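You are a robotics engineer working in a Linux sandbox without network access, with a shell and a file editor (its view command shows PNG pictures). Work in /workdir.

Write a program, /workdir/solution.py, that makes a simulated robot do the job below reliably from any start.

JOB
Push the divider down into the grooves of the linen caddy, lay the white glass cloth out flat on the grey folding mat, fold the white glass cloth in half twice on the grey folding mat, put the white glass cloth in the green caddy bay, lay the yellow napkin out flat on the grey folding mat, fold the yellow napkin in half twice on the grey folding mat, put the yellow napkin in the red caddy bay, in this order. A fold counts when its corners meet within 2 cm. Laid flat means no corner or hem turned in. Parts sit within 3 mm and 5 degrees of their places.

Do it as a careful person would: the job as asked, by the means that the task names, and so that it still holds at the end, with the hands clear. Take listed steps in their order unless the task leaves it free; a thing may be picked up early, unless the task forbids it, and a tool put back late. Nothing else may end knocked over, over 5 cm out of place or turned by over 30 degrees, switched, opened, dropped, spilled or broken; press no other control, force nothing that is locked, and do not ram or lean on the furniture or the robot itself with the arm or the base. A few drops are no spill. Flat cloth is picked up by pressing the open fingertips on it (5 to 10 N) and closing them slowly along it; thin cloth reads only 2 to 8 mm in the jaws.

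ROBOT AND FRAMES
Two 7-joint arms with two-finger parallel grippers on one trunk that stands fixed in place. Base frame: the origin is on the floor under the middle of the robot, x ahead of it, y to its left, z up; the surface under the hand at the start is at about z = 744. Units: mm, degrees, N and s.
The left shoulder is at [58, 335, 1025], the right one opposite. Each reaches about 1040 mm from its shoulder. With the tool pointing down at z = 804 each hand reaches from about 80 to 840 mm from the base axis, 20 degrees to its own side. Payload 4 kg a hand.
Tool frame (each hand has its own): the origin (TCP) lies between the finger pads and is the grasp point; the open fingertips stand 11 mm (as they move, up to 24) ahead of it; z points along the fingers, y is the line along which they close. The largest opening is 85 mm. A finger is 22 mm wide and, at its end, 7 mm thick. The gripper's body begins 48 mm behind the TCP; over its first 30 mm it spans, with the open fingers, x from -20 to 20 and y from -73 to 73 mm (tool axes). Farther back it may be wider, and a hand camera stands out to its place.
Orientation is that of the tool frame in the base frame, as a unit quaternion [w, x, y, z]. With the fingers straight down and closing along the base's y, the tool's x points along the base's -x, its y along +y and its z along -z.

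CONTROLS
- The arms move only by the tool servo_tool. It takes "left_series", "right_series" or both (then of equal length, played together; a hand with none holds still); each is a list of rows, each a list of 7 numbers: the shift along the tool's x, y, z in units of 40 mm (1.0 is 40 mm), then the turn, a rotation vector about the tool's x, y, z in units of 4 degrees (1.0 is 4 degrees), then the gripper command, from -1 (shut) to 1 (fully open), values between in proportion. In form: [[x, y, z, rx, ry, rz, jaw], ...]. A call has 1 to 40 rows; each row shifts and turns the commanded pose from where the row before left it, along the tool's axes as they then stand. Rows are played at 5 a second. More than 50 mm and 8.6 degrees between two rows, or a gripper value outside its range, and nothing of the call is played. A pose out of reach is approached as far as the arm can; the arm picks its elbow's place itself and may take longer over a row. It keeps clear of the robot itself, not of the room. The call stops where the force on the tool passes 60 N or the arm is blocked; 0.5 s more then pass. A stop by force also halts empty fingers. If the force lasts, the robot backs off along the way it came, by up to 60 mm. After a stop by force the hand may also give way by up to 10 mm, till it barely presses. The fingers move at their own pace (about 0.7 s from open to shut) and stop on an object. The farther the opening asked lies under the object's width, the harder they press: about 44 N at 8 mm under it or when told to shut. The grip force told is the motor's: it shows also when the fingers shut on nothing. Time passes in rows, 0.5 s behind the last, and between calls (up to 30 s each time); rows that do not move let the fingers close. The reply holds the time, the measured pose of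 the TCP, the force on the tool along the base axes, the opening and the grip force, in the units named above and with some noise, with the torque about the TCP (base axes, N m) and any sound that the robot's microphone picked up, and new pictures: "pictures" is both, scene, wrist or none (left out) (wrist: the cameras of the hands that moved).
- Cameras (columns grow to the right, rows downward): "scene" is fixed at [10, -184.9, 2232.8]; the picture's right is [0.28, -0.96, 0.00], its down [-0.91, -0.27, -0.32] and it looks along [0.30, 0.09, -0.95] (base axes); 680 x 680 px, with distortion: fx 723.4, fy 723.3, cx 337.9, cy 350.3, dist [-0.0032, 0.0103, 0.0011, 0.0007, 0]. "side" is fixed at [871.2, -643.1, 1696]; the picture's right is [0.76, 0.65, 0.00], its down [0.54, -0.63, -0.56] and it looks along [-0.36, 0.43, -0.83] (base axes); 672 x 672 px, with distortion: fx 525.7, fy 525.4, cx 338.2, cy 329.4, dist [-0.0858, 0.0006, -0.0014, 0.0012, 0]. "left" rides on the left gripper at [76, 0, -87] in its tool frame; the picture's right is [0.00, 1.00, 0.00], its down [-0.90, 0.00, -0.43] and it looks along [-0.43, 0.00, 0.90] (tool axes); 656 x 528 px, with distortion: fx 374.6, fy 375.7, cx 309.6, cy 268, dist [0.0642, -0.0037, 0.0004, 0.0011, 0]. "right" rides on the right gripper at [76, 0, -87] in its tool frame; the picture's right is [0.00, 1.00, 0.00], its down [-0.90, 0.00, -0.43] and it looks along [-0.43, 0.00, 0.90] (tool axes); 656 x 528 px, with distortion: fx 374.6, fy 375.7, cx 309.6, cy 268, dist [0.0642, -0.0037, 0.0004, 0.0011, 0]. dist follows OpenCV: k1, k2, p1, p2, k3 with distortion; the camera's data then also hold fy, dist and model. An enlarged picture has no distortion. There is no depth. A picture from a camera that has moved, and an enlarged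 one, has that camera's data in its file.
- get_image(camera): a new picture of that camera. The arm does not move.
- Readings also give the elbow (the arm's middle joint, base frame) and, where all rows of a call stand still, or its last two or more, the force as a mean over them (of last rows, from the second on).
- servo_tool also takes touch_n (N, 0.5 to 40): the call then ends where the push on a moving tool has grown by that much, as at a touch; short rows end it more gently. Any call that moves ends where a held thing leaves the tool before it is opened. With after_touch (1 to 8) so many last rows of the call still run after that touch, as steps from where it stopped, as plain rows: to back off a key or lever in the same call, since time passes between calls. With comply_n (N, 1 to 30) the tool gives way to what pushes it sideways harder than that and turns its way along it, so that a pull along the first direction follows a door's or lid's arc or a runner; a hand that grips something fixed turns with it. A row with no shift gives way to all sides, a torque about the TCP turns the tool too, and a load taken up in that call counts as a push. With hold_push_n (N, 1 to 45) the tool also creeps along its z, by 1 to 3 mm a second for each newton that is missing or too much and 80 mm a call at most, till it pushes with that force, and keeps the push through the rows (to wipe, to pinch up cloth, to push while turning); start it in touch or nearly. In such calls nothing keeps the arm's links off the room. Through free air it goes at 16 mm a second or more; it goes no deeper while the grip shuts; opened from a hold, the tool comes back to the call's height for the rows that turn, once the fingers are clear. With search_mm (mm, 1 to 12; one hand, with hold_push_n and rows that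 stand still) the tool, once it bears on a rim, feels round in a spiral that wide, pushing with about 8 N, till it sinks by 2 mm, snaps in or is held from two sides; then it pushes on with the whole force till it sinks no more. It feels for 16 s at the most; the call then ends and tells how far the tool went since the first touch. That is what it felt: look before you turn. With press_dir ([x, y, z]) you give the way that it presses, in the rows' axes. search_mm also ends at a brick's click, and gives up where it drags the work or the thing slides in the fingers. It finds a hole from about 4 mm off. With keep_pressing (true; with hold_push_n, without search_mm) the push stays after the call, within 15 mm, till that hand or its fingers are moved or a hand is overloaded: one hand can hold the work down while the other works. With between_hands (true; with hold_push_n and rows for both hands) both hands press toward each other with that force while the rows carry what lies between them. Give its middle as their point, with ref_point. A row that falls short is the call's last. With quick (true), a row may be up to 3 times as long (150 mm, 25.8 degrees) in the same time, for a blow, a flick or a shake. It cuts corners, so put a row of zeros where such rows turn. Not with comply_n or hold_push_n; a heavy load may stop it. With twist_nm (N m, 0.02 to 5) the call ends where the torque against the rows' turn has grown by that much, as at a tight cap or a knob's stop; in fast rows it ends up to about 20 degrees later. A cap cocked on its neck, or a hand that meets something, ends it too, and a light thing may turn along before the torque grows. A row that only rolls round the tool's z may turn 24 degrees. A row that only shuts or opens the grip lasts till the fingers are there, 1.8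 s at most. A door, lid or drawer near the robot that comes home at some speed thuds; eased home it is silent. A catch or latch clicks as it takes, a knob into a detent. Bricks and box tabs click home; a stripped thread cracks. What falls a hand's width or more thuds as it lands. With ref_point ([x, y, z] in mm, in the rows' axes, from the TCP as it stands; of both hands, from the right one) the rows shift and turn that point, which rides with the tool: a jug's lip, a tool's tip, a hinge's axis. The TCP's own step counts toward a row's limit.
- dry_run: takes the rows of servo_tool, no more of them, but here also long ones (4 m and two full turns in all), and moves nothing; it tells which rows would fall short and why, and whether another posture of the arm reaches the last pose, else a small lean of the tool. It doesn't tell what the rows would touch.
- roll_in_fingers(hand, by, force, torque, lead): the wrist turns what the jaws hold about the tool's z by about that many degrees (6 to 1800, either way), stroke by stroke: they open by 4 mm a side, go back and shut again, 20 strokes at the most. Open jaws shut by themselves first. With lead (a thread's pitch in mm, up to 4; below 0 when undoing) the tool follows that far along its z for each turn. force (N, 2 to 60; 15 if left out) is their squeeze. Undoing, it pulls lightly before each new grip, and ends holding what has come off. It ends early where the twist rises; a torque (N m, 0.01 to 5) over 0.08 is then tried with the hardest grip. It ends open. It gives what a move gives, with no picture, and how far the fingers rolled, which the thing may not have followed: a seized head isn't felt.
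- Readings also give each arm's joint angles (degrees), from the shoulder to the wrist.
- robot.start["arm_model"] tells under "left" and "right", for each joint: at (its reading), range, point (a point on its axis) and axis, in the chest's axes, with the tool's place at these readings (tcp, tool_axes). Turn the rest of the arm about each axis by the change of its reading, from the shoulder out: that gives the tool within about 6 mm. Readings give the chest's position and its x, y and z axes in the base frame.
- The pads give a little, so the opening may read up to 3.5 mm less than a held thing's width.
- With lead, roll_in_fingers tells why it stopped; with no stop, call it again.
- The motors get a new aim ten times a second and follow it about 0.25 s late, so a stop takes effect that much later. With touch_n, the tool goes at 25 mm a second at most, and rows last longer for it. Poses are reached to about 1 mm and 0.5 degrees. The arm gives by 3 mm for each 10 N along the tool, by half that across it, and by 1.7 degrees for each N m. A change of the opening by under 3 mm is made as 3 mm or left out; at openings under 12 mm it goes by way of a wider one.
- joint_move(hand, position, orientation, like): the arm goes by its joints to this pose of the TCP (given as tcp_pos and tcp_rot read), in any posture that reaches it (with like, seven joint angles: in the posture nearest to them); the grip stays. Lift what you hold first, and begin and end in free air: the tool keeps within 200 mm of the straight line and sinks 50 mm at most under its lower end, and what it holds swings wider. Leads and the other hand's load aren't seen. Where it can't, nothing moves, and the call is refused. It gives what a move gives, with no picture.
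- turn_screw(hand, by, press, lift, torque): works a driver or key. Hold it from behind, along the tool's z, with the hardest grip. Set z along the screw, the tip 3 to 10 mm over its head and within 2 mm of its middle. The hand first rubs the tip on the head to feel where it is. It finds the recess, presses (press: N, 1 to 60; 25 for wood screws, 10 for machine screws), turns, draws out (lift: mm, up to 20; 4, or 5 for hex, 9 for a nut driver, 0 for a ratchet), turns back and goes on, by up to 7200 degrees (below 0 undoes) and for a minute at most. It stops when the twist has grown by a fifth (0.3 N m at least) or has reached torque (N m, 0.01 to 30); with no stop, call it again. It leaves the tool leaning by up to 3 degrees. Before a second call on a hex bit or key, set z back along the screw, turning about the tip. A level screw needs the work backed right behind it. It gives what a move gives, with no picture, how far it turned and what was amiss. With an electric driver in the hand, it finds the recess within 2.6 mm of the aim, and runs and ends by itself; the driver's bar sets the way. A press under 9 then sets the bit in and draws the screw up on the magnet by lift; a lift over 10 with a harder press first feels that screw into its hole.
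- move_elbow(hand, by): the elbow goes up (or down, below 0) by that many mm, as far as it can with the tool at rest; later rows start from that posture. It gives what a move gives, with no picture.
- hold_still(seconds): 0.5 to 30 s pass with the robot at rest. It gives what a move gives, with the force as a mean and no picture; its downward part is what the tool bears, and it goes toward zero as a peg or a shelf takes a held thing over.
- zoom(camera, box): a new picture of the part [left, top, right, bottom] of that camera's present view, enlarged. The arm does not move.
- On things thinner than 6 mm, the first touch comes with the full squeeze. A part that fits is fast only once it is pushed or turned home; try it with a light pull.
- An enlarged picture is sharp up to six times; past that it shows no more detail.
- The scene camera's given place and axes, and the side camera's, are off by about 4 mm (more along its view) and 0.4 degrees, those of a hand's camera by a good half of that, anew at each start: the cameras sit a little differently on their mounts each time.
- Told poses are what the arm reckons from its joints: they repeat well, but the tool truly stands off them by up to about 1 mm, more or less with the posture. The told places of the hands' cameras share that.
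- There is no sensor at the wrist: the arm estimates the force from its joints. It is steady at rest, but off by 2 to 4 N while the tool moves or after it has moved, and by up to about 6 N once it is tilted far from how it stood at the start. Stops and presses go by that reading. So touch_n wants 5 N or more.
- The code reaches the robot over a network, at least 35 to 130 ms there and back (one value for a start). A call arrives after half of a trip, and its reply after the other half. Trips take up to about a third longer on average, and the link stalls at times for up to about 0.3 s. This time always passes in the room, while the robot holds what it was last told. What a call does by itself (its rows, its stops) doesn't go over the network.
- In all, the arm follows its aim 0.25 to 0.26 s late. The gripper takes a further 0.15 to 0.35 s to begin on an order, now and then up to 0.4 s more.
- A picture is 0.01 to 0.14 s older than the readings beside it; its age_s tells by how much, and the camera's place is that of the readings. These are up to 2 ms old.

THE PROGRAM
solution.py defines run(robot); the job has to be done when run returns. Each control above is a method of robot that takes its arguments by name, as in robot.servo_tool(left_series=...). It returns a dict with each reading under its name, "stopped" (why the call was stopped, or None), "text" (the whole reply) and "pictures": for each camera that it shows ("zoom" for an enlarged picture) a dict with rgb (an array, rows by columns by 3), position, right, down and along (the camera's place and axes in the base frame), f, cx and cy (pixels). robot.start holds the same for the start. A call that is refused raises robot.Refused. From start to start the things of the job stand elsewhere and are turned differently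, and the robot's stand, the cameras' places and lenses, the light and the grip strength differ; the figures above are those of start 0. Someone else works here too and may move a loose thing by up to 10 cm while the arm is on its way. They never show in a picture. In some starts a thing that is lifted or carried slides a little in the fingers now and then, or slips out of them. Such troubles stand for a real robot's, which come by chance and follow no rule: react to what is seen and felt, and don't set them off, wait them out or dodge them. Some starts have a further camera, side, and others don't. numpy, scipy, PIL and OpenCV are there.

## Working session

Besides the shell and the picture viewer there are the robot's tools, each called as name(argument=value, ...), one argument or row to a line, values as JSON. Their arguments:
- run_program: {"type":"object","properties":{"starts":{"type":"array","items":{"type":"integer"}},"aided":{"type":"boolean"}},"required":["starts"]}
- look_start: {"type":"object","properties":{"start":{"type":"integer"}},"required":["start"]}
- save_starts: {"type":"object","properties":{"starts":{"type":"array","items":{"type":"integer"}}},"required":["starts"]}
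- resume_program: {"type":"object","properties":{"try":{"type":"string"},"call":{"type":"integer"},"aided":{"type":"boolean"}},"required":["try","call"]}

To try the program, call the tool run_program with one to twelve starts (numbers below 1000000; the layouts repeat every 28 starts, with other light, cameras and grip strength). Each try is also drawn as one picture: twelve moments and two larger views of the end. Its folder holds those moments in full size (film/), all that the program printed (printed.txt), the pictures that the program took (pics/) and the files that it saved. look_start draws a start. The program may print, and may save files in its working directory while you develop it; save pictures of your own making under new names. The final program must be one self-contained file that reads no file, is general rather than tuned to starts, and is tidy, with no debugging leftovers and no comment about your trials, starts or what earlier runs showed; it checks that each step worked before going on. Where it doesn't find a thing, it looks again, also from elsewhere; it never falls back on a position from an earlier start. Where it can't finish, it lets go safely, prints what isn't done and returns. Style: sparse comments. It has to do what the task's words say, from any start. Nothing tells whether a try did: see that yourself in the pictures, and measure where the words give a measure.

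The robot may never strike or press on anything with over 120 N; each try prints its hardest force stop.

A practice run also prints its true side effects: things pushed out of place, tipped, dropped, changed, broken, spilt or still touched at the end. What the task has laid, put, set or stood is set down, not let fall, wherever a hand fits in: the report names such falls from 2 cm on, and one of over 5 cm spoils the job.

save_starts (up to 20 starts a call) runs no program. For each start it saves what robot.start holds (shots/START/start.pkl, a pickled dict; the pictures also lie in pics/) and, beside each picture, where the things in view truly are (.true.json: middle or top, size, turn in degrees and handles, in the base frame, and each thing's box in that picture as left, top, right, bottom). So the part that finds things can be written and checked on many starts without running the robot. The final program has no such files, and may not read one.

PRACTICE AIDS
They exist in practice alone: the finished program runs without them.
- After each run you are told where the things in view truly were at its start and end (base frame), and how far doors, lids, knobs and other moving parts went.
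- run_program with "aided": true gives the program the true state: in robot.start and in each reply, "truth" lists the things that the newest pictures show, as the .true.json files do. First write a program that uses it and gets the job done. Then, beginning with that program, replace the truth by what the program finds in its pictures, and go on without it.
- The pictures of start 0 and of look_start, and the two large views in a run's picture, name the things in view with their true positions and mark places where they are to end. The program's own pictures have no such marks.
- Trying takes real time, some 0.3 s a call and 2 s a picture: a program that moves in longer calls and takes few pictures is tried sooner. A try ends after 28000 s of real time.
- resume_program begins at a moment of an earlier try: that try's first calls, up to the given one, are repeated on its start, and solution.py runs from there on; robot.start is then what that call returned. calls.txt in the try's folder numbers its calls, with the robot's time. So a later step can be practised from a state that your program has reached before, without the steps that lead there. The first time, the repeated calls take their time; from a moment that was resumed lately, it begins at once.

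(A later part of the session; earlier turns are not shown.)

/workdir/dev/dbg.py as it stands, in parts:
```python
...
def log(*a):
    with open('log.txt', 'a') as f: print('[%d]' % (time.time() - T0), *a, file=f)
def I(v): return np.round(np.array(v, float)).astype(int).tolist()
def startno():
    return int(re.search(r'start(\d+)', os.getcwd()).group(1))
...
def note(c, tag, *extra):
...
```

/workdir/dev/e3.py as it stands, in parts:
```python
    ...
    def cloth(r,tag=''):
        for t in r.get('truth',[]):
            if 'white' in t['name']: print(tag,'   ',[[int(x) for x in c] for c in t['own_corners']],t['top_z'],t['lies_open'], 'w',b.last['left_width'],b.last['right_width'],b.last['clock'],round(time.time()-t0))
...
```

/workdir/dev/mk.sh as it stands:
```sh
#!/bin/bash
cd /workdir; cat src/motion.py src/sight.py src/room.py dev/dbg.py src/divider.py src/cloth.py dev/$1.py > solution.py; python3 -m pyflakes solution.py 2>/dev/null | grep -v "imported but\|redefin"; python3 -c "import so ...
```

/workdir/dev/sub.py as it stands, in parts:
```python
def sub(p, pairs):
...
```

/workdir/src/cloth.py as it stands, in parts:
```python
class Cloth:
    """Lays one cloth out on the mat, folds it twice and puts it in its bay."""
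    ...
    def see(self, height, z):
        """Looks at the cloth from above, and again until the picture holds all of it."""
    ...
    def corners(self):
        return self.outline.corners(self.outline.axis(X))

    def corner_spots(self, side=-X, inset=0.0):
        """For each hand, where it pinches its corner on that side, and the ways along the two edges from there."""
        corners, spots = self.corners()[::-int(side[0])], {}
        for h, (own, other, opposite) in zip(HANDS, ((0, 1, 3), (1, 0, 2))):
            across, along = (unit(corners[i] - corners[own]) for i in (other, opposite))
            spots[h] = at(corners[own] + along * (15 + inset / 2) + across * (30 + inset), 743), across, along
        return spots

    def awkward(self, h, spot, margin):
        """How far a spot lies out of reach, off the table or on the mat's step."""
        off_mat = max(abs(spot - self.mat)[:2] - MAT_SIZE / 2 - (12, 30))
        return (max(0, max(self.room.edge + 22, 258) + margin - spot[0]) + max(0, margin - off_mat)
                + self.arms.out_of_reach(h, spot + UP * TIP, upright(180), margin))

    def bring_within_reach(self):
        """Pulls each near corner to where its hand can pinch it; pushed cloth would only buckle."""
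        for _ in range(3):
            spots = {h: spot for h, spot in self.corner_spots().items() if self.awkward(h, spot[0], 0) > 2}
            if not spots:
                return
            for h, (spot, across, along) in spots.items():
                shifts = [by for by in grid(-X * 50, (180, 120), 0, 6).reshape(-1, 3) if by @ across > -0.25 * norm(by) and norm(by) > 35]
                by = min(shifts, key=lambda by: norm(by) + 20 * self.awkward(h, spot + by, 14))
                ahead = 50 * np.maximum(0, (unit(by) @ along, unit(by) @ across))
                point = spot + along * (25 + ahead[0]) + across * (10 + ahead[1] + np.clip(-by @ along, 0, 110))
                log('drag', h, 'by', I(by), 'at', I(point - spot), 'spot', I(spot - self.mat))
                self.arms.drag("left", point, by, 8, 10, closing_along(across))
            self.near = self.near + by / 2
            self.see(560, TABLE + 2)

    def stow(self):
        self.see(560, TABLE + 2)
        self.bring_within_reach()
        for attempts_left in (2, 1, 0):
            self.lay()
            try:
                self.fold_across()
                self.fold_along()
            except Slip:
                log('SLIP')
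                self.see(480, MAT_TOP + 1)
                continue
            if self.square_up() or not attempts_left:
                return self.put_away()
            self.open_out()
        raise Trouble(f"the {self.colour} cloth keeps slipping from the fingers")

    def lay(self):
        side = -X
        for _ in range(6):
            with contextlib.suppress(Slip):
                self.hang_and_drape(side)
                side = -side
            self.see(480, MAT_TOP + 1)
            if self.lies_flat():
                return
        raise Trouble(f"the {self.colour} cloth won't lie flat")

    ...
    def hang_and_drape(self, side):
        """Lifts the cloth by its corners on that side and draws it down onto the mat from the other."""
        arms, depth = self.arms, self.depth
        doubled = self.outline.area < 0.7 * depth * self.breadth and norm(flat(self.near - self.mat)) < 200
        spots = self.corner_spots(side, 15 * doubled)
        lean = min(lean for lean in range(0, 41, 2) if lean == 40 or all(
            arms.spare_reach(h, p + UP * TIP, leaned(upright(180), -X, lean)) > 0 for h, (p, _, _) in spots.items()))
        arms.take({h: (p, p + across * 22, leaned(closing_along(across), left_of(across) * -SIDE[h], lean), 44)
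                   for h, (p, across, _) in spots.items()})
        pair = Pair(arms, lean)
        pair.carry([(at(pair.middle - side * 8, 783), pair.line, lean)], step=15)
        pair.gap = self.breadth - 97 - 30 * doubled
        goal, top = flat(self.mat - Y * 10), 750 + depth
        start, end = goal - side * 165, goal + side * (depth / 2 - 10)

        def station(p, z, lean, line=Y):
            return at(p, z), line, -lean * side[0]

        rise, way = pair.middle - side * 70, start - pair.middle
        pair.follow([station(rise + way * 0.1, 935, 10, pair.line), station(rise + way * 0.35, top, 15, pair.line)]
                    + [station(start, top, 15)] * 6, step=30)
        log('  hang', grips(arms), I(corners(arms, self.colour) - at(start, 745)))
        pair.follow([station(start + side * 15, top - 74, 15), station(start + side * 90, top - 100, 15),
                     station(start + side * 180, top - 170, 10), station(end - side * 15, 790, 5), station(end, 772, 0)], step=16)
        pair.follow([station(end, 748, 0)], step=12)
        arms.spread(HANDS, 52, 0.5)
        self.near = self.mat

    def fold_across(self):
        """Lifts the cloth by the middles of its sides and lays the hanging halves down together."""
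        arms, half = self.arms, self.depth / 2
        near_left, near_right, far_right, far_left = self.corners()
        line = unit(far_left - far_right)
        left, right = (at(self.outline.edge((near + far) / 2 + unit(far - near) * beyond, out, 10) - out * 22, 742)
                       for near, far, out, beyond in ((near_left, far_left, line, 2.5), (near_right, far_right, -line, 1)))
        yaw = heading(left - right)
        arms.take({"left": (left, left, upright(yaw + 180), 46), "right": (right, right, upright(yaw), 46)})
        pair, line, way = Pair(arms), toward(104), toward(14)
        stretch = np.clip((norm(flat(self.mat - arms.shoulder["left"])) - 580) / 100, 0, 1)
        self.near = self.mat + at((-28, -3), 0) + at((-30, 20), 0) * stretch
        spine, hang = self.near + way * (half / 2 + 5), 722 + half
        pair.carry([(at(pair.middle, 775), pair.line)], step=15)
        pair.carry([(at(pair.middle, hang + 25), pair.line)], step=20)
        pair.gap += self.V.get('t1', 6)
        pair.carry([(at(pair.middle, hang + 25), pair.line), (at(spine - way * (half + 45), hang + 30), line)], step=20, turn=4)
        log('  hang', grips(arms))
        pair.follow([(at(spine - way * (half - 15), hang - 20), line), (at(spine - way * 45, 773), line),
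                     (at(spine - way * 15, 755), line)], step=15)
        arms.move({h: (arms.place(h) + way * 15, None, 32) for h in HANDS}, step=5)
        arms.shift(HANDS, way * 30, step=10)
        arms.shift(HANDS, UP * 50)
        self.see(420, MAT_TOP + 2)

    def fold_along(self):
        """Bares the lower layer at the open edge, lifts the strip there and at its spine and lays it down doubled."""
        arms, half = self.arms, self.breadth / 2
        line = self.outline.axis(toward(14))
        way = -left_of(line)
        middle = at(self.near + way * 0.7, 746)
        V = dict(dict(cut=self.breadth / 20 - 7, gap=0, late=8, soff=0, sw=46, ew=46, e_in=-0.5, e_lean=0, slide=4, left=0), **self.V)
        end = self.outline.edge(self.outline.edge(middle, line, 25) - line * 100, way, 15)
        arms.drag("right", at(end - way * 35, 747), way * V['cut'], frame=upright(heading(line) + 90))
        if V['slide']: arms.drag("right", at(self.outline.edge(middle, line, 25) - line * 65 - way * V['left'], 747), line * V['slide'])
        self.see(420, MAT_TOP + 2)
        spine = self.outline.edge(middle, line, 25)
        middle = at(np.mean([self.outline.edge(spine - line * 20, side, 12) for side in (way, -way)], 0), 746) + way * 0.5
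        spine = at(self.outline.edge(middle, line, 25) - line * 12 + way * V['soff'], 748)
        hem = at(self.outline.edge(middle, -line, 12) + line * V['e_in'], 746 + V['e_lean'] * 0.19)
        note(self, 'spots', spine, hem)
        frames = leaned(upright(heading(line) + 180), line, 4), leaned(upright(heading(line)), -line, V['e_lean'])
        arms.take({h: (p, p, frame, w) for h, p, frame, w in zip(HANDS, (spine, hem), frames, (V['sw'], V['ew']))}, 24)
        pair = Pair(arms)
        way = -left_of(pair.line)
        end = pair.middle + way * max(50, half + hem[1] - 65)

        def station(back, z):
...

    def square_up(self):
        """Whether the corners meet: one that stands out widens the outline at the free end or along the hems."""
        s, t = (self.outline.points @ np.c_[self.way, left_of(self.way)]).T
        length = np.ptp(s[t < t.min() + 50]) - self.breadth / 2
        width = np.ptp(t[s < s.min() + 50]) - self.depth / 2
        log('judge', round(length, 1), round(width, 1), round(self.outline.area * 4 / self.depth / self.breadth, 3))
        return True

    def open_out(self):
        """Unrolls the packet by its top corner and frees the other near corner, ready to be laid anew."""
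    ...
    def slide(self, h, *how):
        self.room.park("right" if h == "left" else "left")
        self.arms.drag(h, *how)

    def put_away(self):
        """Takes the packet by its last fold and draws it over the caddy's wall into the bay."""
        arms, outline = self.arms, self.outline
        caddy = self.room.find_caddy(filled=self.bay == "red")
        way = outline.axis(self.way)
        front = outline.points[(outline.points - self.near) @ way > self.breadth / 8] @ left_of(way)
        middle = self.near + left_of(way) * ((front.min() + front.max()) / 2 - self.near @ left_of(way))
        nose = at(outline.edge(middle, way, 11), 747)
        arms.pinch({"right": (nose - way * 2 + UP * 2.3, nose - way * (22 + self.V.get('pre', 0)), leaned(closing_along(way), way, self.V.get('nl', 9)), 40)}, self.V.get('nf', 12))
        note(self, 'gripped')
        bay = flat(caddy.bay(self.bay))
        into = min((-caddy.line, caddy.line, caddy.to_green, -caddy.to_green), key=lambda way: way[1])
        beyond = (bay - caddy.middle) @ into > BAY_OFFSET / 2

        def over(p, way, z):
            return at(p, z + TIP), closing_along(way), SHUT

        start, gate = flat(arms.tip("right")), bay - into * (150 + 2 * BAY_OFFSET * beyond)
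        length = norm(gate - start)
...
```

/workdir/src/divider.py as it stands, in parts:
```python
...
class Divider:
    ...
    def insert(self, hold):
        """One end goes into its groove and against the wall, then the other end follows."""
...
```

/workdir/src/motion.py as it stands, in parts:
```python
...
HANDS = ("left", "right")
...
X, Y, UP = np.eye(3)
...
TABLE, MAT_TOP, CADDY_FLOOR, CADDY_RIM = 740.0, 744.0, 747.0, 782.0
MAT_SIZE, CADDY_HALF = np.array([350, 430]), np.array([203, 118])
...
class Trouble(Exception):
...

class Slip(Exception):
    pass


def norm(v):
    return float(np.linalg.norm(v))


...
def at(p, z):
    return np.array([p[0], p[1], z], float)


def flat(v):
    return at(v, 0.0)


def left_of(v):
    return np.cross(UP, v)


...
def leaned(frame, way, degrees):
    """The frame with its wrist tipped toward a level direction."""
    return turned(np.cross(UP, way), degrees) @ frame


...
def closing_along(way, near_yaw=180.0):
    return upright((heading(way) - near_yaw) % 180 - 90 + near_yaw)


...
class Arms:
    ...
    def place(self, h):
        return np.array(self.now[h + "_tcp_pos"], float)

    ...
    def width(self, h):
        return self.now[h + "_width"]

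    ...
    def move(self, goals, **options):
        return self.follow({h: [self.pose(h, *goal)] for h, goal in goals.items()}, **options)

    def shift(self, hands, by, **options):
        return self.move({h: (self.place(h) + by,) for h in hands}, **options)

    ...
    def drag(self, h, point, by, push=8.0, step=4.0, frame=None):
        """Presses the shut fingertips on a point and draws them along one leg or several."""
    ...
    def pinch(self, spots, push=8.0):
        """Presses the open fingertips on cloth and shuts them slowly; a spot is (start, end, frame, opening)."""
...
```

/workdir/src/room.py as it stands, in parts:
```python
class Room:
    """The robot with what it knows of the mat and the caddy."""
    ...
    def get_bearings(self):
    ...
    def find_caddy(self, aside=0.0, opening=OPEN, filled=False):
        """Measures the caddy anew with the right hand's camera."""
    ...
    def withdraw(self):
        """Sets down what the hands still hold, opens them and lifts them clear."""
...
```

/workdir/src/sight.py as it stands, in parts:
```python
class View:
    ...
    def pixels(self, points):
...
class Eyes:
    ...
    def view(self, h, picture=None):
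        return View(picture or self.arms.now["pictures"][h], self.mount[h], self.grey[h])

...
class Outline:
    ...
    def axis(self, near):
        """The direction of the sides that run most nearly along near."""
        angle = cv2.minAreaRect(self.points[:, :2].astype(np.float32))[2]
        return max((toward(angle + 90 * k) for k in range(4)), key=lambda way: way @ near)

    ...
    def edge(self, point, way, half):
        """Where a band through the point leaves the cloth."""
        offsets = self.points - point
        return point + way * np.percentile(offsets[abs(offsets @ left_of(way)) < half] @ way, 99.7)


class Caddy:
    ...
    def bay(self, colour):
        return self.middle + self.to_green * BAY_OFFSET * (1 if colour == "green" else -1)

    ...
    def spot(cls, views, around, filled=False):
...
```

```bash
cd /workdir && cat dev/f1d.py; python3 dev/f1d.py 052 054 057 058 | tr -d , | cut -c1-170
```

```text
import sys,glob,pickle,re; sys.path.insert(0,'/workdir')
from solution import *
class O(Outline):
    def __init__(s,p): s.points=p.astype(float); s.cell=2.25; s.area=len(p)*2.25
rows=[]
for r in sys.argv[1:]:
    for d in sorted(glob.glob(f'/workdir/runs/{r}_start*')):
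        N=[pickle.load(open(f,'rb')) for f in sorted(glob.glob(d+'/note*.pkl'))]
        V={m[0]:eval(m[1]) for m in re.findall(r'VARIANT (white|yellow) (\{.*\})',open(d+'/log.txt').read())}
        for i,n in enumerate(N[:-2]):
            m=N[i+1]
            if n['tag']=='see' and m['tag']=='see' and norm(n['C'][0]-n['C'][3])>200 and norm(m['C'][0]-m['C'][3])<70 and n['colour']==m['colour'] and len(N)>i+3 and N[i+3]['tag']=='spots':
                half={'white':140,'yellow':151}[n['colour']]; sh=V.get(n['colour'],{}).get('shift',0)
                o=O(n['points']); nl,nr,fr,fl=o.corners(o.axis(X)); C=n['C']
                L=fl+unit(nl-fl)*(half-6+sh); R=fr+unit(nr-fr)*(half+2+sh)
                oL=(L-(C[0]+C[3])/2)@unit(flat(C[0]-C[3])); oR=(R-(C[1]+C[2])/2)@unit(flat(C[1]-C[2]))
                mL=((nl+fl)/2-(C[0]+C[3])/2)@unit(flat(C[0]-C[3])); mR=((nr+fr)/2-(C[1]+C[2])/2)@unit(flat(C[1]-C[2]))
                def gaps(D):
                    v=unit(flat(D[1]+D[2]-D[0]-D[3])); M=np.array([np.cross(UP,v),v]).T; return (D[3]-D[0])@M,(D[2]-D[1])@M
                gL,gR=gaps(m['C']); hL,hR=gaps(N[i+3]['C'])
                rows.append((n['colour'],oR,'%s %-9s %2d oL %5.1f oR %5.1f | mid err %4.1f %4.1f | sides %3.0f %3.0f | L %4.0f %4.0f R %4.0f %4.0f | after L %4.0f %4.0f R %4.0f %4.0f'%(n['colour'][0],d.split('/')[-1].replace('_start',':'),i,oL,oR,mL,mR,norm(C[0]-C[3]),norm(C[1]-C[2]),*gL,*gR,*hL,*hR)))
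for r in sorted(rows): print(r[2])
w 052:6      4 oL  -3.8 oR  -1.0 | mid err -0.5 -1.3 | sides 272 279 | L   -1   12 R    4   14 | after L    1    8 R    2   15
w 052:3      3 oL  -4.2 oR  -0.0 | mid err -0.8 -1.8 | sides 272 276 | L   -4    4 R    4   11 | after L    0   -1 R    1   12
w 058:10     3 oL  -2.1 oR   0.8 | mid err  0.7 -2.5 | sides 271 274 | L    3    6 R    5   13 | after L    8   -1 R    3    7
w 058:0      3 oL  -5.3 oR   1.0 | mid err -2.7 -2.6 | sides 270 274 | L    4    4 R    6   10 | after L   12   -3 R    2    3
w 057:1      3 oL  -3.3 oR   1.0 | mid err -0.8 -1.6 | sides 271 276 | L    2    7 R    1   14 | after L    9   -2 R   -2   10
w 057:19     3 oL  -3.8 oR   1.5 | mid err  0.3 -1.1 | sides 273 276 | L   -6    8 R    4   15 | after L    2    0 R    2   12
w 054:2      3 oL  -2.6 oR   2.0 | mid err  0.6 -0.4 | sides 271 276 | L    1    4 R    2   12 | after L    7   -2 R    1   10
w 057:14     3 oL  -3.4 oR   2.3 | mid err -1.2 -0.7 | sides 269 275 | L    4    5 R    3   12 | after L    9   -3 R    1    8
w 054:25     3 oL  -5.6 oR   2.3 | mid err -1.1 -1.7 | sides 273 272 | L   -5   11 R    3   15 | after L   -3    5 R    1   16
w 054:10     3 oL  -2.7 oR   2.4 | mid err  0.9 -2.4 | sides 272 271 | L    3    6 R    6   13 | after L    8   -1 R    3    9
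w 054:23     4 oL  -6.3 oR   2.5 | mid err -2.0 -0.0 | sides 273 277 | L    9    8 R    1   11 | after L   17   -1 R    0    6
w 054:9      3 oL  -1.3 oR   2.8 | mid err  1.9 -0.5 | sides 270 275 | L    2    6 R    6   13 | after L    6   -2 R    3   11
w 052:16     1 oL  -3.1 oR   2.9 | mid err -0.8 -1.8 | sides 270 272 | L    2    6 R    7   14 | after L    6    1 R    3   12
w 058:24     4 oL  -3.1 oR   3.1 | mid err -0.7 -0.9 | sides 269 273 | L    1    6 R    6   13 | after L   11   -1 R    3    7
w 052:14     3 oL  -4.7 oR   3.1 | mid err -1.5 -0.8 | sides 271 274 | L    6   11 R    3   15 | after L    7    7 R    2   11
w 058:13     3 oL  -3.2 oR   3.3 | mid err  0.7 -0.2 | sides 273 274 | L   -4    8 R    6   13 | after L    8    1 R    4    7
w 058:11     2 oL  -4.5 oR   3.4 | mid err -1.5 -0.4 | sides 271 273 | L    4    4 R    5   11 | after L   10   -3 R    0    7
w 054:15     4 oL   0.3 oR   3.5 | mid err  1.8  1.5 | sides 269 277 | L    2    4 R    3   12 | after L    8   -5 R    1    8
w 058:9      3 oL  -0.6 oR   3.8 | mid err  1.2 -0.9 | sides 270 272 | L   -5    9 R    5   16 | after L   -1    5 R    3   14
w 057:17     3 oL  -2.1 oR   3.9 | mid err -1.3 -1.5 | sides 267 269 | L   -2    3 R    3   13 | after L    3   -4 R   -0    9
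w 058:2      3 oL  -3.4 oR   3.9 | mid err -0.1 -0.9 | sides 272 272 | L    4    6 R    5   14 | after L    7    1 R    3   10
w 058:22     4 oL  -5.2 oR   4.2 | mid err -2.2 -1.2 | sides 271 269 | L    5    7 R    7   12 | after L   14   -1 R    5    4
w 054:13     3 oL  -3.1 oR   4.5 | mid err  1.1  0.5 | sides 274 275 | L   -5    6 R    5   14 | after L    5   -3 R    2   10
w 058:7      3 oL  -4.7 oR   4.6 | mid err  0.0  0.2 | sides 276 272 | L   -2   11 R    4   14 | after L    6    3 R    3    9
w 054:4      2 oL  -2.0 oR   4.6 | mid err -0.9 -0.1 | sides 268 272 | L    4    3 R    2   11 | after L   12   -4 R   -0    6
w 058:8      3 oL  -2.8 oR   4.7 | mid err -0.8 -1.3 | sides 269 268 | L    4    6 R    1   12 | after L    8    3 R    0    7
w 058:15     4 oL   0.2 oR   5.0 | mid err  2.0  2.0 | sides 270 276 | L   -4    6 R    7   14 | after L    3   -0 R    4    9
w 052:12     3 oL  -5.7 oR   5.6 | mid err -0.5  0.8 | sides 276 271 | L    6    9 R    3   12 | after L    8    4 R    0   10
w 054:7      3 oL  -4.7 oR   5.6 | mid err -0.7  0.3 | sides 274 270 | L    4    7 R    2   12 | after L    8    1 R    2   11
w 057:18     4 oL  -3.4 oR   5.6 | mid err -0.6  0.6 | sides 271 272 | L   -4   10 R    4   13 | after L   -1    4 R    4   11
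w 057:3      4 oL  -6.1 oR   6.0 | mid err -1.1 -0.1 | sides 275 270 | L    5   -5 R  -28    0 | after L   10  -14 R  -30   -4
w 054:8      3 oL  -2.2 oR   6.2 | mid err -0.7 -0.6 | sides 268 266 | L    7    9 R    5   14 | after L   11    2 R    1   11
w 052:18     2 oL  -4.2 oR   6.2 | mid err -1.7  1.4 | sides 271 272 | L    3    5 R    3   14 | after L    4    1 R    1   13
w 057:20     3 oL   0.3 oR   6.5 | mid err  0.8  0.5 | sides 271 273 | L    2    4 R    2   13 | after L    8   -1 R    1    7
w 057:21     4 oL  -1.0 oR   6.5 | mid err -0.4  0.5 | sides 270 272 | L    2    6 R    5   13 | after L    5    0 R    4   10
w 054:5      3 oL  -0.9 oR   6.9 | mid err  2.3  1.7 | sides 272 271 | L    2    8 R    6   13 | after L   13   -3 R    3    9
w 057:6      4 oL  -1.0 oR   7.1 | mid err -0.3 -0.3 | sides 270 271 | L    7   -7 R  -32   -5 | after L   17  -16 R  -33   -9
w 057:16     1 oL  -4.0 oR   7.2 | mid err -2.3 -0.8 | sides 274 269 | L    6   10 R    5   13 | after L   14    2 R    2    8
w 057:4      2 oL   0.1 oR   8.5 | mid err -0.1  0.6 | sides 272 272 | L    4    5 R    3   11 | after L   11   -1 R    1    6
w 058:5      3 oL  -1.7 oR   8.8 | mid err  1.9  1.4 | sides 273 267 | L   -3    8 R    8   13 | after L    7   -0 R    6    7
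w 057:12     4 oL  -1.0 oR   9.8 | mid err -0.6  1.3 | sides 273 272 | L    7    1 R  -31    1 | after L   11   -6 R  -32   -3
y 058:0     17 oL  -5.8 oR   1.7 | mid err -2.9 -3.0 | sides 298 299 | L   10    0 R    5    5 | after L   15   -5 R    2   -0
y 058:11    14 oL  -5.5 oR   2.5 | mid err -2.0 -0.5 | sides 300 302 | L    1    4 R    2    3 | after L    8   -3 R    0   -1
y 058:10    17 oL  -3.3 oR   2.8 | mid err -0.4 -1.9 | sides 298 298 | L    8    1 R    2    5 | after L   14   -5 R    0   -1
y 057:14    21 oL  -0.6 oR   2.9 | mid err -2.3 -0.9 | sides 288 299 | L    9   -1 R   -3   -1 | after L   12   -8 R   -7   -3
y 057:17    17 oL  -3.6 oR   3.0 | mid err -1.7 -1.5 | sides 297 299 | L    8    2 R    4    6 | after L   12   -8 R   -1    4
y 057:16    15 oL  -3.5 oR   3.0 | mid err -1.5 -2.0 | sides 296 298 | L   -6   11 R    5   13 | after L   -1    4 R    1   13
y 058:24    17 oL  -3.0 oR   3.1 | mid err -1.6 -0.4 | sides 296 301 | L    5    2 R    6    1 | after L   11   -4 R    2   -4
y 054:2     18 oL  -4.4 oR   3.1 | mid err -0.9 -0.6 | sides 298 300 | L   11    7 R    5    6 | after L   16   -2 R    1    5
y 058:22    20 oL  -5.7 oR   3.3 | mid err -3.4 -2.4 | sides 297 297 | L    5   19 R   39   22 | after L   10   13 R   36   17
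y 057:6     20 oL  -1.4 oR   3.4 | mid err -1.6 -1.1 | sides 292 300 | L    5   17 R   19   15 | after L    5    9 R   16   14
y 052:16    15 oL  -4.0 oR   3.4 | mid err -1.3 -1.8 | sides 298 299 | L    6    3 R    2    6 | after L    9   -4 R   -2    5
y 057:1     15 oL  -4.3 oR   3.7 | mid err -1.5 -2.2 | sides 297 297 | L    8    3 R    3    6 | after L   12   -5 R   -1    5
y 054:4     17 oL  -5.0 oR   4.0 | mid err -1.4 -0.2 | sides 301 299 | L    5    0 R    5    8 | after L    8   -7 R    0    6
y 052:6     18 oL  -5.1 oR   4.2 | mid err -1.9 -0.9 | sides 299 298 | L   12    2 R    4    8 | after L   14   -5 R    0    7
y 052:14    16 oL  -4.2 oR   4.3 | mid err -1.5 -1.0 | sides 298 298 | L   10    2 R    1    6 | after L   12   -6 R   -2    5
y 058:2     18 oL  -2.3 oR   4.6 | mid err -1.1 -1.6 | sides 293 296 | L   16   22 R   38    4 | after L   24    4 R   38   -3
y 058:13    16 oL  -4.2 oR   4.7 | mid err -0.2  0.9 | sides 300 301 | L    5    8 R    5    6 | after L   11    2 R    3    1
y 052:18    17 oL  -3.6 oR   4.8 | mid err -1.6 -0.5 | sides 296 296 | L    5    2 R   -1    6 | after L    8   -5 R   -5    6
y 052:3     17 oL  -3.0 oR   4.8 | mid err -1.5 -1.3 | sides 296 296 | L    9    0 R    4    6 | after L   14   -9 R   -1    4
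y 057:20    17 oL  -0.9 oR   5.1 | mid err -0.9  0.1 | sides 296 301 | L    8    6 R    4    7 | after L   16   -1 R    0    3
y 058:7     18 oL  -0.7 oR   5.8 | mid err  0.8  0.8 | sides 295 297 | L    8   -0 R    1    4 | after L   13   -6 R   -1    1
y 058:15    17 oL  -3.4 oR   5.9 | mid err -0.2  0.6 | sides 299 297 | L    9    0 R    1    3 | after L   16   -7 R   -1   -1
y 057:21    21 oL  -2.4 oR   6.0 | mid err -1.1 -0.9 | sides 294 294 | L    9  -13 R  -32  -11 | after L    9  -20 R  -36  -13
y 054:4     27 oL   0.4 oR   6.5 | mid err -0.4  0.6 | sides 291 295 | L   11    3 R   -2    7 | after L   14   -5 R   -4    3
y 057:3     18 oL  -0.4 oR   6.6 | mid err -1.1 -1.3 | sides 295 298 | L    9  -10 R  -30   -7 | after L   14  -16 R  -33  -10
y 057:19    17 oL   0.3 oR   6.7 | mid err -1.7 -1.0 | sides 295 299 | L   13  -11 R  -32   -7 | after L   15  -16 R  -34  -13
y 052:12    17 oL  -3.7 oR   6.7 | mid err -1.7  0.9 | sides 297 296 | L   -1    6 R    3   10 | after L    2   -2 R   -1   10
y 058:8     19 oL  -1.3 oR   6.9 | mid err -2.2 -1.3 | sides 291 291 | L   13    3 R    8    6 | after L   16   -3 R    5    0
y 058:9     16 oL  -3.3 oR   7.7 | mid err  0.1 -0.3 | sides 299 293 | L    3   17 R   36   22 | after L    6   12 R   33   20
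y 057:12    18 oL  -1.2 oR   7.8 | mid err -1.1  0.1 | sides 295 297 | L   12  -14 R  -32   -7 | after L   16  -19 R  -35  -12
y 057:4     16 oL  -1.9 oR   8.1 | mid err -2.4 -0.5 | sides 296 297 | L   12  -14 R  -32   -7 | after L   17  -21 R  -35  -11
y 057:18    20 oL  -3.0 oR   8.5 | mid err -1.9  0.3 | sides 300 299 | L    8  -11 R  -30   -6 | after L   12  -17 R  -33   -9
y 058:5     18 oL   4.1 oR   8.7 | mid err  1.6  2.2 | sides 287 296 | L    8    5 R    6   -1 | after L   12    1 R    4   -5
```

```bash
cd /workdir && cat dev/sub.py && cp src/cloth.py dev/cloth_058.py && python3 - <<'E'
import sys; sys.path.insert(0,'dev')
from sub import sub
sub('src/motion.py',[('''class Slip(Exception):
    pass
''','''class Slip(Exception):
    pass


class Misfold(Exception):
    pass
''')])
sub('src/cloth.py',[
('''        off_mat = max(abs(spot - self.mat)[:2] - MAT_SIZE / 2 - (12, 30))
        return (max(0, max(self.room.edge + 22, 258) + margin - spot[0]) + max(0, margin - off_mat)
''','''        off_step = abs(max(abs(spot - self.mat)[:2] - MAT_SIZE / 2 + (6, 0)) - 0)
        return (max(0, max(self.room.edge + 22, 258) + margin - spot[0]) + max(0, margin - off_step)
'''.replace("abs(max(abs(spot - self.mat)[:2] - MAT_SIZE / 2 + (6, 0)) - 0)","max(max(beyond - (12, 30)), min(-beyond - (12, 30)))").replace("        off_step =","        beyond = abs(spot - self.mat)[:2] - MAT_SIZE / 2\n        off_step =")),
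(('    def stow(self):','    def lay(self):'),'''    def stow(self):
        self.see(560, TABLE + 2)
        for attempts_left in reversed(range(self.attempts)):
            self.bring_within_reach()
            self.lay()
            try:
                self.fold_across()
                self.fold_along()
            except (Slip, Misfold) as e:
                log('REDO', repr(e))
                self.see(480, MAT_TOP + 1)
                continue
            for _ in range(2):
                if self.corners_meet(attempts_left) and self.grip_nose():
                    return self.put_away()
            log('REDO packet')
            self.open_out()
        raise Trouble(f"the {self.colour} cloth won't fold squarely")

'''),
('''        spots = self.corner_spots(side, 15 * doubled)
''','''        spots = self.corner_spots(side, 15 * doubled)
        short = 185 - norm(spots["left"][0] - spots["right"][0])
        if short > 0:
            log('WIDEN', round(short))
            self.slide("left", spots["left"][0], Y * (short + 70), 8, 10)
            return
'''),
('((near_left, far_left, line, 2.5), (near_right, far_right, -line, 1))','((near_left, far_left, line, 2.5), (near_right, far_right, -line, -2.5))'),
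('''        arms.shift(HANDS, UP * 50)
        self.see(420, MAT_TOP + 2)

''','''        arms.shift(HANDS, UP * 50)
        self.see(420, MAT_TOP + 2)
        line = self.outline.axis(way)
        s, t = (self.outline.points @ np.c_[line, left_of(line)]).T
        depths = [np.ptp(s[abs(t - place) < 22]) for place in np.linspace(t.min() + 22, t.max() - 22, 3)]
        log('strip?', I(np.array(depths) - half), round(self.outline.area / half / self.breadth, 2))
        if np.ptp(depths) > 8.5 or abs(self.outline.area / half / self.breadth - 1) > 0.06:
            raise Misfold

'''),
("V = dict(dict(cut=self.breadth / 20 - 7, gap=0, late=8, soff=0, sw=46, ew=46, e_in=-0.5, e_lean=0, slide=4, left=0), **self.V)",
 "V = dict(dict(cut=self.breadth / 15 - 13, gap=0, late=9, soff=0, eoff=0, sw=46, ew=46, e_in=-0.5, e_lean=0, slide=5, left=0), **self.V)"),
("hem = at(self.outline.edge(middle, -line, 12) + line * V['e_in'],","hem = at(self.outline.edge(middle + way * V['eoff'], -line, 12) + line * V['e_in'],"),
("    def square_up(self):","    def corners_meet(self, attempts_left):"),
("""        log('judge', round(length, 1), round(width, 1), round(self.outline.area * 4 / self.depth / self.breadth, 3))
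        return True
""","""        area = self.outline.area * 4 / self.depth / self.breadth
        log('judge', round(length, 1), round(width, 1), round(area, 3))
        return length < 5 and width < self.V['width'] and 0.92 < area < self.V['area']
"""),
(('    def put_away(self):','        bay = flat(caddy.bay(self.bay))'),'''    def grip_nose(self):
        """Pinches the packet at its last fold; a thin bite holds the outer layer alone and is let go."""
        arms, outline = self.arms, self.outline
        self.room.find_caddy(filled=self.bay == "red")
        self.way = way = outline.axis(self.way)
        front = outline.points[(outline.points - self.near) @ way > self.breadth / 8] @ left_of(way)
        middle = self.near + left_of(way) * ((front.min() + front.max()) / 2 - self.near @ left_of(way))
        nose = at(outline.edge(middle + left_of(way) * self.V.get('noff', 0), way, 11), 747)
        arms.pinch({"right": (nose - way * 2 + UP * 2.3, nose - way * (22 + self.V.get('pre', 7)), leaned(closing_along(way), way, 9), 40)}, 12)
        note(self, 'gripped')
        if arms.width("right") > 2.5:
            return True
        log('THIN NOSE')
        arms.move({"right": (arms.place("right") + way * 10, None, 30)}, step=5)
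        arms.shift(["right"], UP * 50)
        self.see(350, MAT_TOP + 7)
        return False

    def put_away(self):
        """Draws the packet over the caddy's wall into the bay."""
        arms, caddy, way = self.arms, self.room.caddy, self.way
'''),
])
E
cat > dev/e53.py <<'E'

def shots(c, tag):
    import pickle
    b = c.arms; v = c.eyes.view('right'); px = v.pixels(c.near); r = 150
    zr = b.robot.zoom(camera='right', box=[int(max(0, px[0] - r)), int(max(0, px[1] - r * .8)), int(min(655, px[0] + r)), int(min(527, px[1] + r * .8))])
    pickle.dump(dict(C=corners(b, c.colour), way=c.way, colour=c.colour, near=c.near, picture=dict(v.picture), zoom=dict(zr['pictures']['zoom']), mount=c.eyes.mount['right'], grey=v.grey), open('close_%s_%s%d.pkl' % (c.colour, tag, b.now['clock']), 'wb'))
STARTS = [0, 2, 5, 7, 8, 9, 10, 11, 13, 15, 22, 24]
_cm = Cloth.corners_meet
def cm(c, left):
    ok = _cm(c, left); now = c.arms.now['clock']
    if c.colour == 'white': return ok or c.folds > 1 or now > 330
    return now > 760
Cloth.corners_meet = cm
_fa = Cloth.fold_along
def fa(c):
    c.folds += 1; k = c.n + c.folds
    if c.colour == 'yellow': c.V.update(soff=(-5, -2, 1)[k % 3], slide=(7, 9)[(c.n // 3 + c.folds) % 2], noff=(0, 15)[c.n % 2])
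    log('VARIANT', c.colour, {k: c.V[k] for k in ('soff', 'slide', 'noff') if k in c.V})
    _fa(c)
Cloth.fold_along = fa
_lay = Cloth.lay
def lay(c):
    if c.arms.now['clock'] > 900: raise Trouble('time')
    c.lays = 0; _lay(c)
Cloth.lay = lay
_lf = Cloth.lies_flat
def lf(c):
    c.lays += 1
    if _lf(c): return True
    if c.arms.now['clock'] > 930: raise Trouble('time')
Cloth.lies_flat = lf
def run(robot):
    room = Room(robot); room.get_bearings(); n = STARTS.index(startno() % 28)
    for k, args in enumerate((('white', 280, 360, 'green'), ('yellow', 302, 299, 'red'))):
        c = Cloth(room, *args); c.n = n; c.folds = 0; c.attempts = 9
        c.V = dict(width=8, area=1.03, slide=5, late=10, noff=(0, 15)[n // 2 % 2]) if k == 0 else dict(width=5, area=.99, eoff=-3.5)
        try: c.stow()
        except (Trouble, robot.Refused) as t: log('TROUBLE', repr(t)); room.withdraw()
    room.withdraw()
E
dev/mk.sh e53; sed -n '/def stow/,/def lies_flat/p' src/cloth.py; sed -n '/def awkward/,/def bring/p' src/cloth.py
```

```text
def sub(p, pairs):
    s=open(p).read()
    for a,b in pairs:
        if isinstance(a,tuple):
            i=s.index(a[0]); j=s.index(a[1],i) if a[1] else len(s); s=s[:i]+b+s[j:]
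        else:
            assert a in s,a; s=s.replace(a,b)
    open(p,'w').write(s)
    def stow(self):
        self.see(560, TABLE + 2)
        for attempts_left in reversed(range(self.attempts)):
            self.bring_within_reach()
            self.lay()
            try:
                self.fold_across()
                self.fold_along()
            except (Slip, Misfold) as e:
                log('REDO', repr(e))
                self.see(480, MAT_TOP + 1)
                continue
            for _ in range(2):
                if self.corners_meet(attempts_left) and self.grip_nose():
                    return self.put_away()
            log('REDO packet')
            self.open_out()
        raise Trouble(f"the {self.colour} cloth won't fold squarely")

    def lay(self):
        side = -X
        for _ in range(6):
            with contextlib.suppress(Slip):
                self.hang_and_drape(side)
                side = -side
            self.see(480, MAT_TOP + 1)
            if self.lies_flat():
                return
        raise Trouble(f"the {self.colour} cloth won't lie flat")

    def lies_flat(self):
    def awkward(self, h, spot, margin):
        """How far a spot lies out of reach, off the table or on the mat's step."""
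        beyond = abs(spot - self.mat)[:2] - MAT_SIZE / 2
        off_step = max(max(beyond - (12, 30)), min(-beyond - (12, 30)))
        return (max(0, max(self.room.edge + 22, 258) + margin - spot[0]) + max(0, margin - off_step)
                + self.arms.out_of_reach(h, spot + UP * TIP, upright(180), margin))

    def bring_within_reach(self):
```

```bash
cd /workdir && python3 - <<'E'
import sys; sys.path.insert(0,'dev')
from sub import sub
sub('src/cloth.py',[('self.arms.drag("left", point, by, 8, 10, closing_along(across))','self.slide("left", point, by, 8, 10, closing_along(across))')])
E
dev/mk.sh e53
```

```text
(no output)
```

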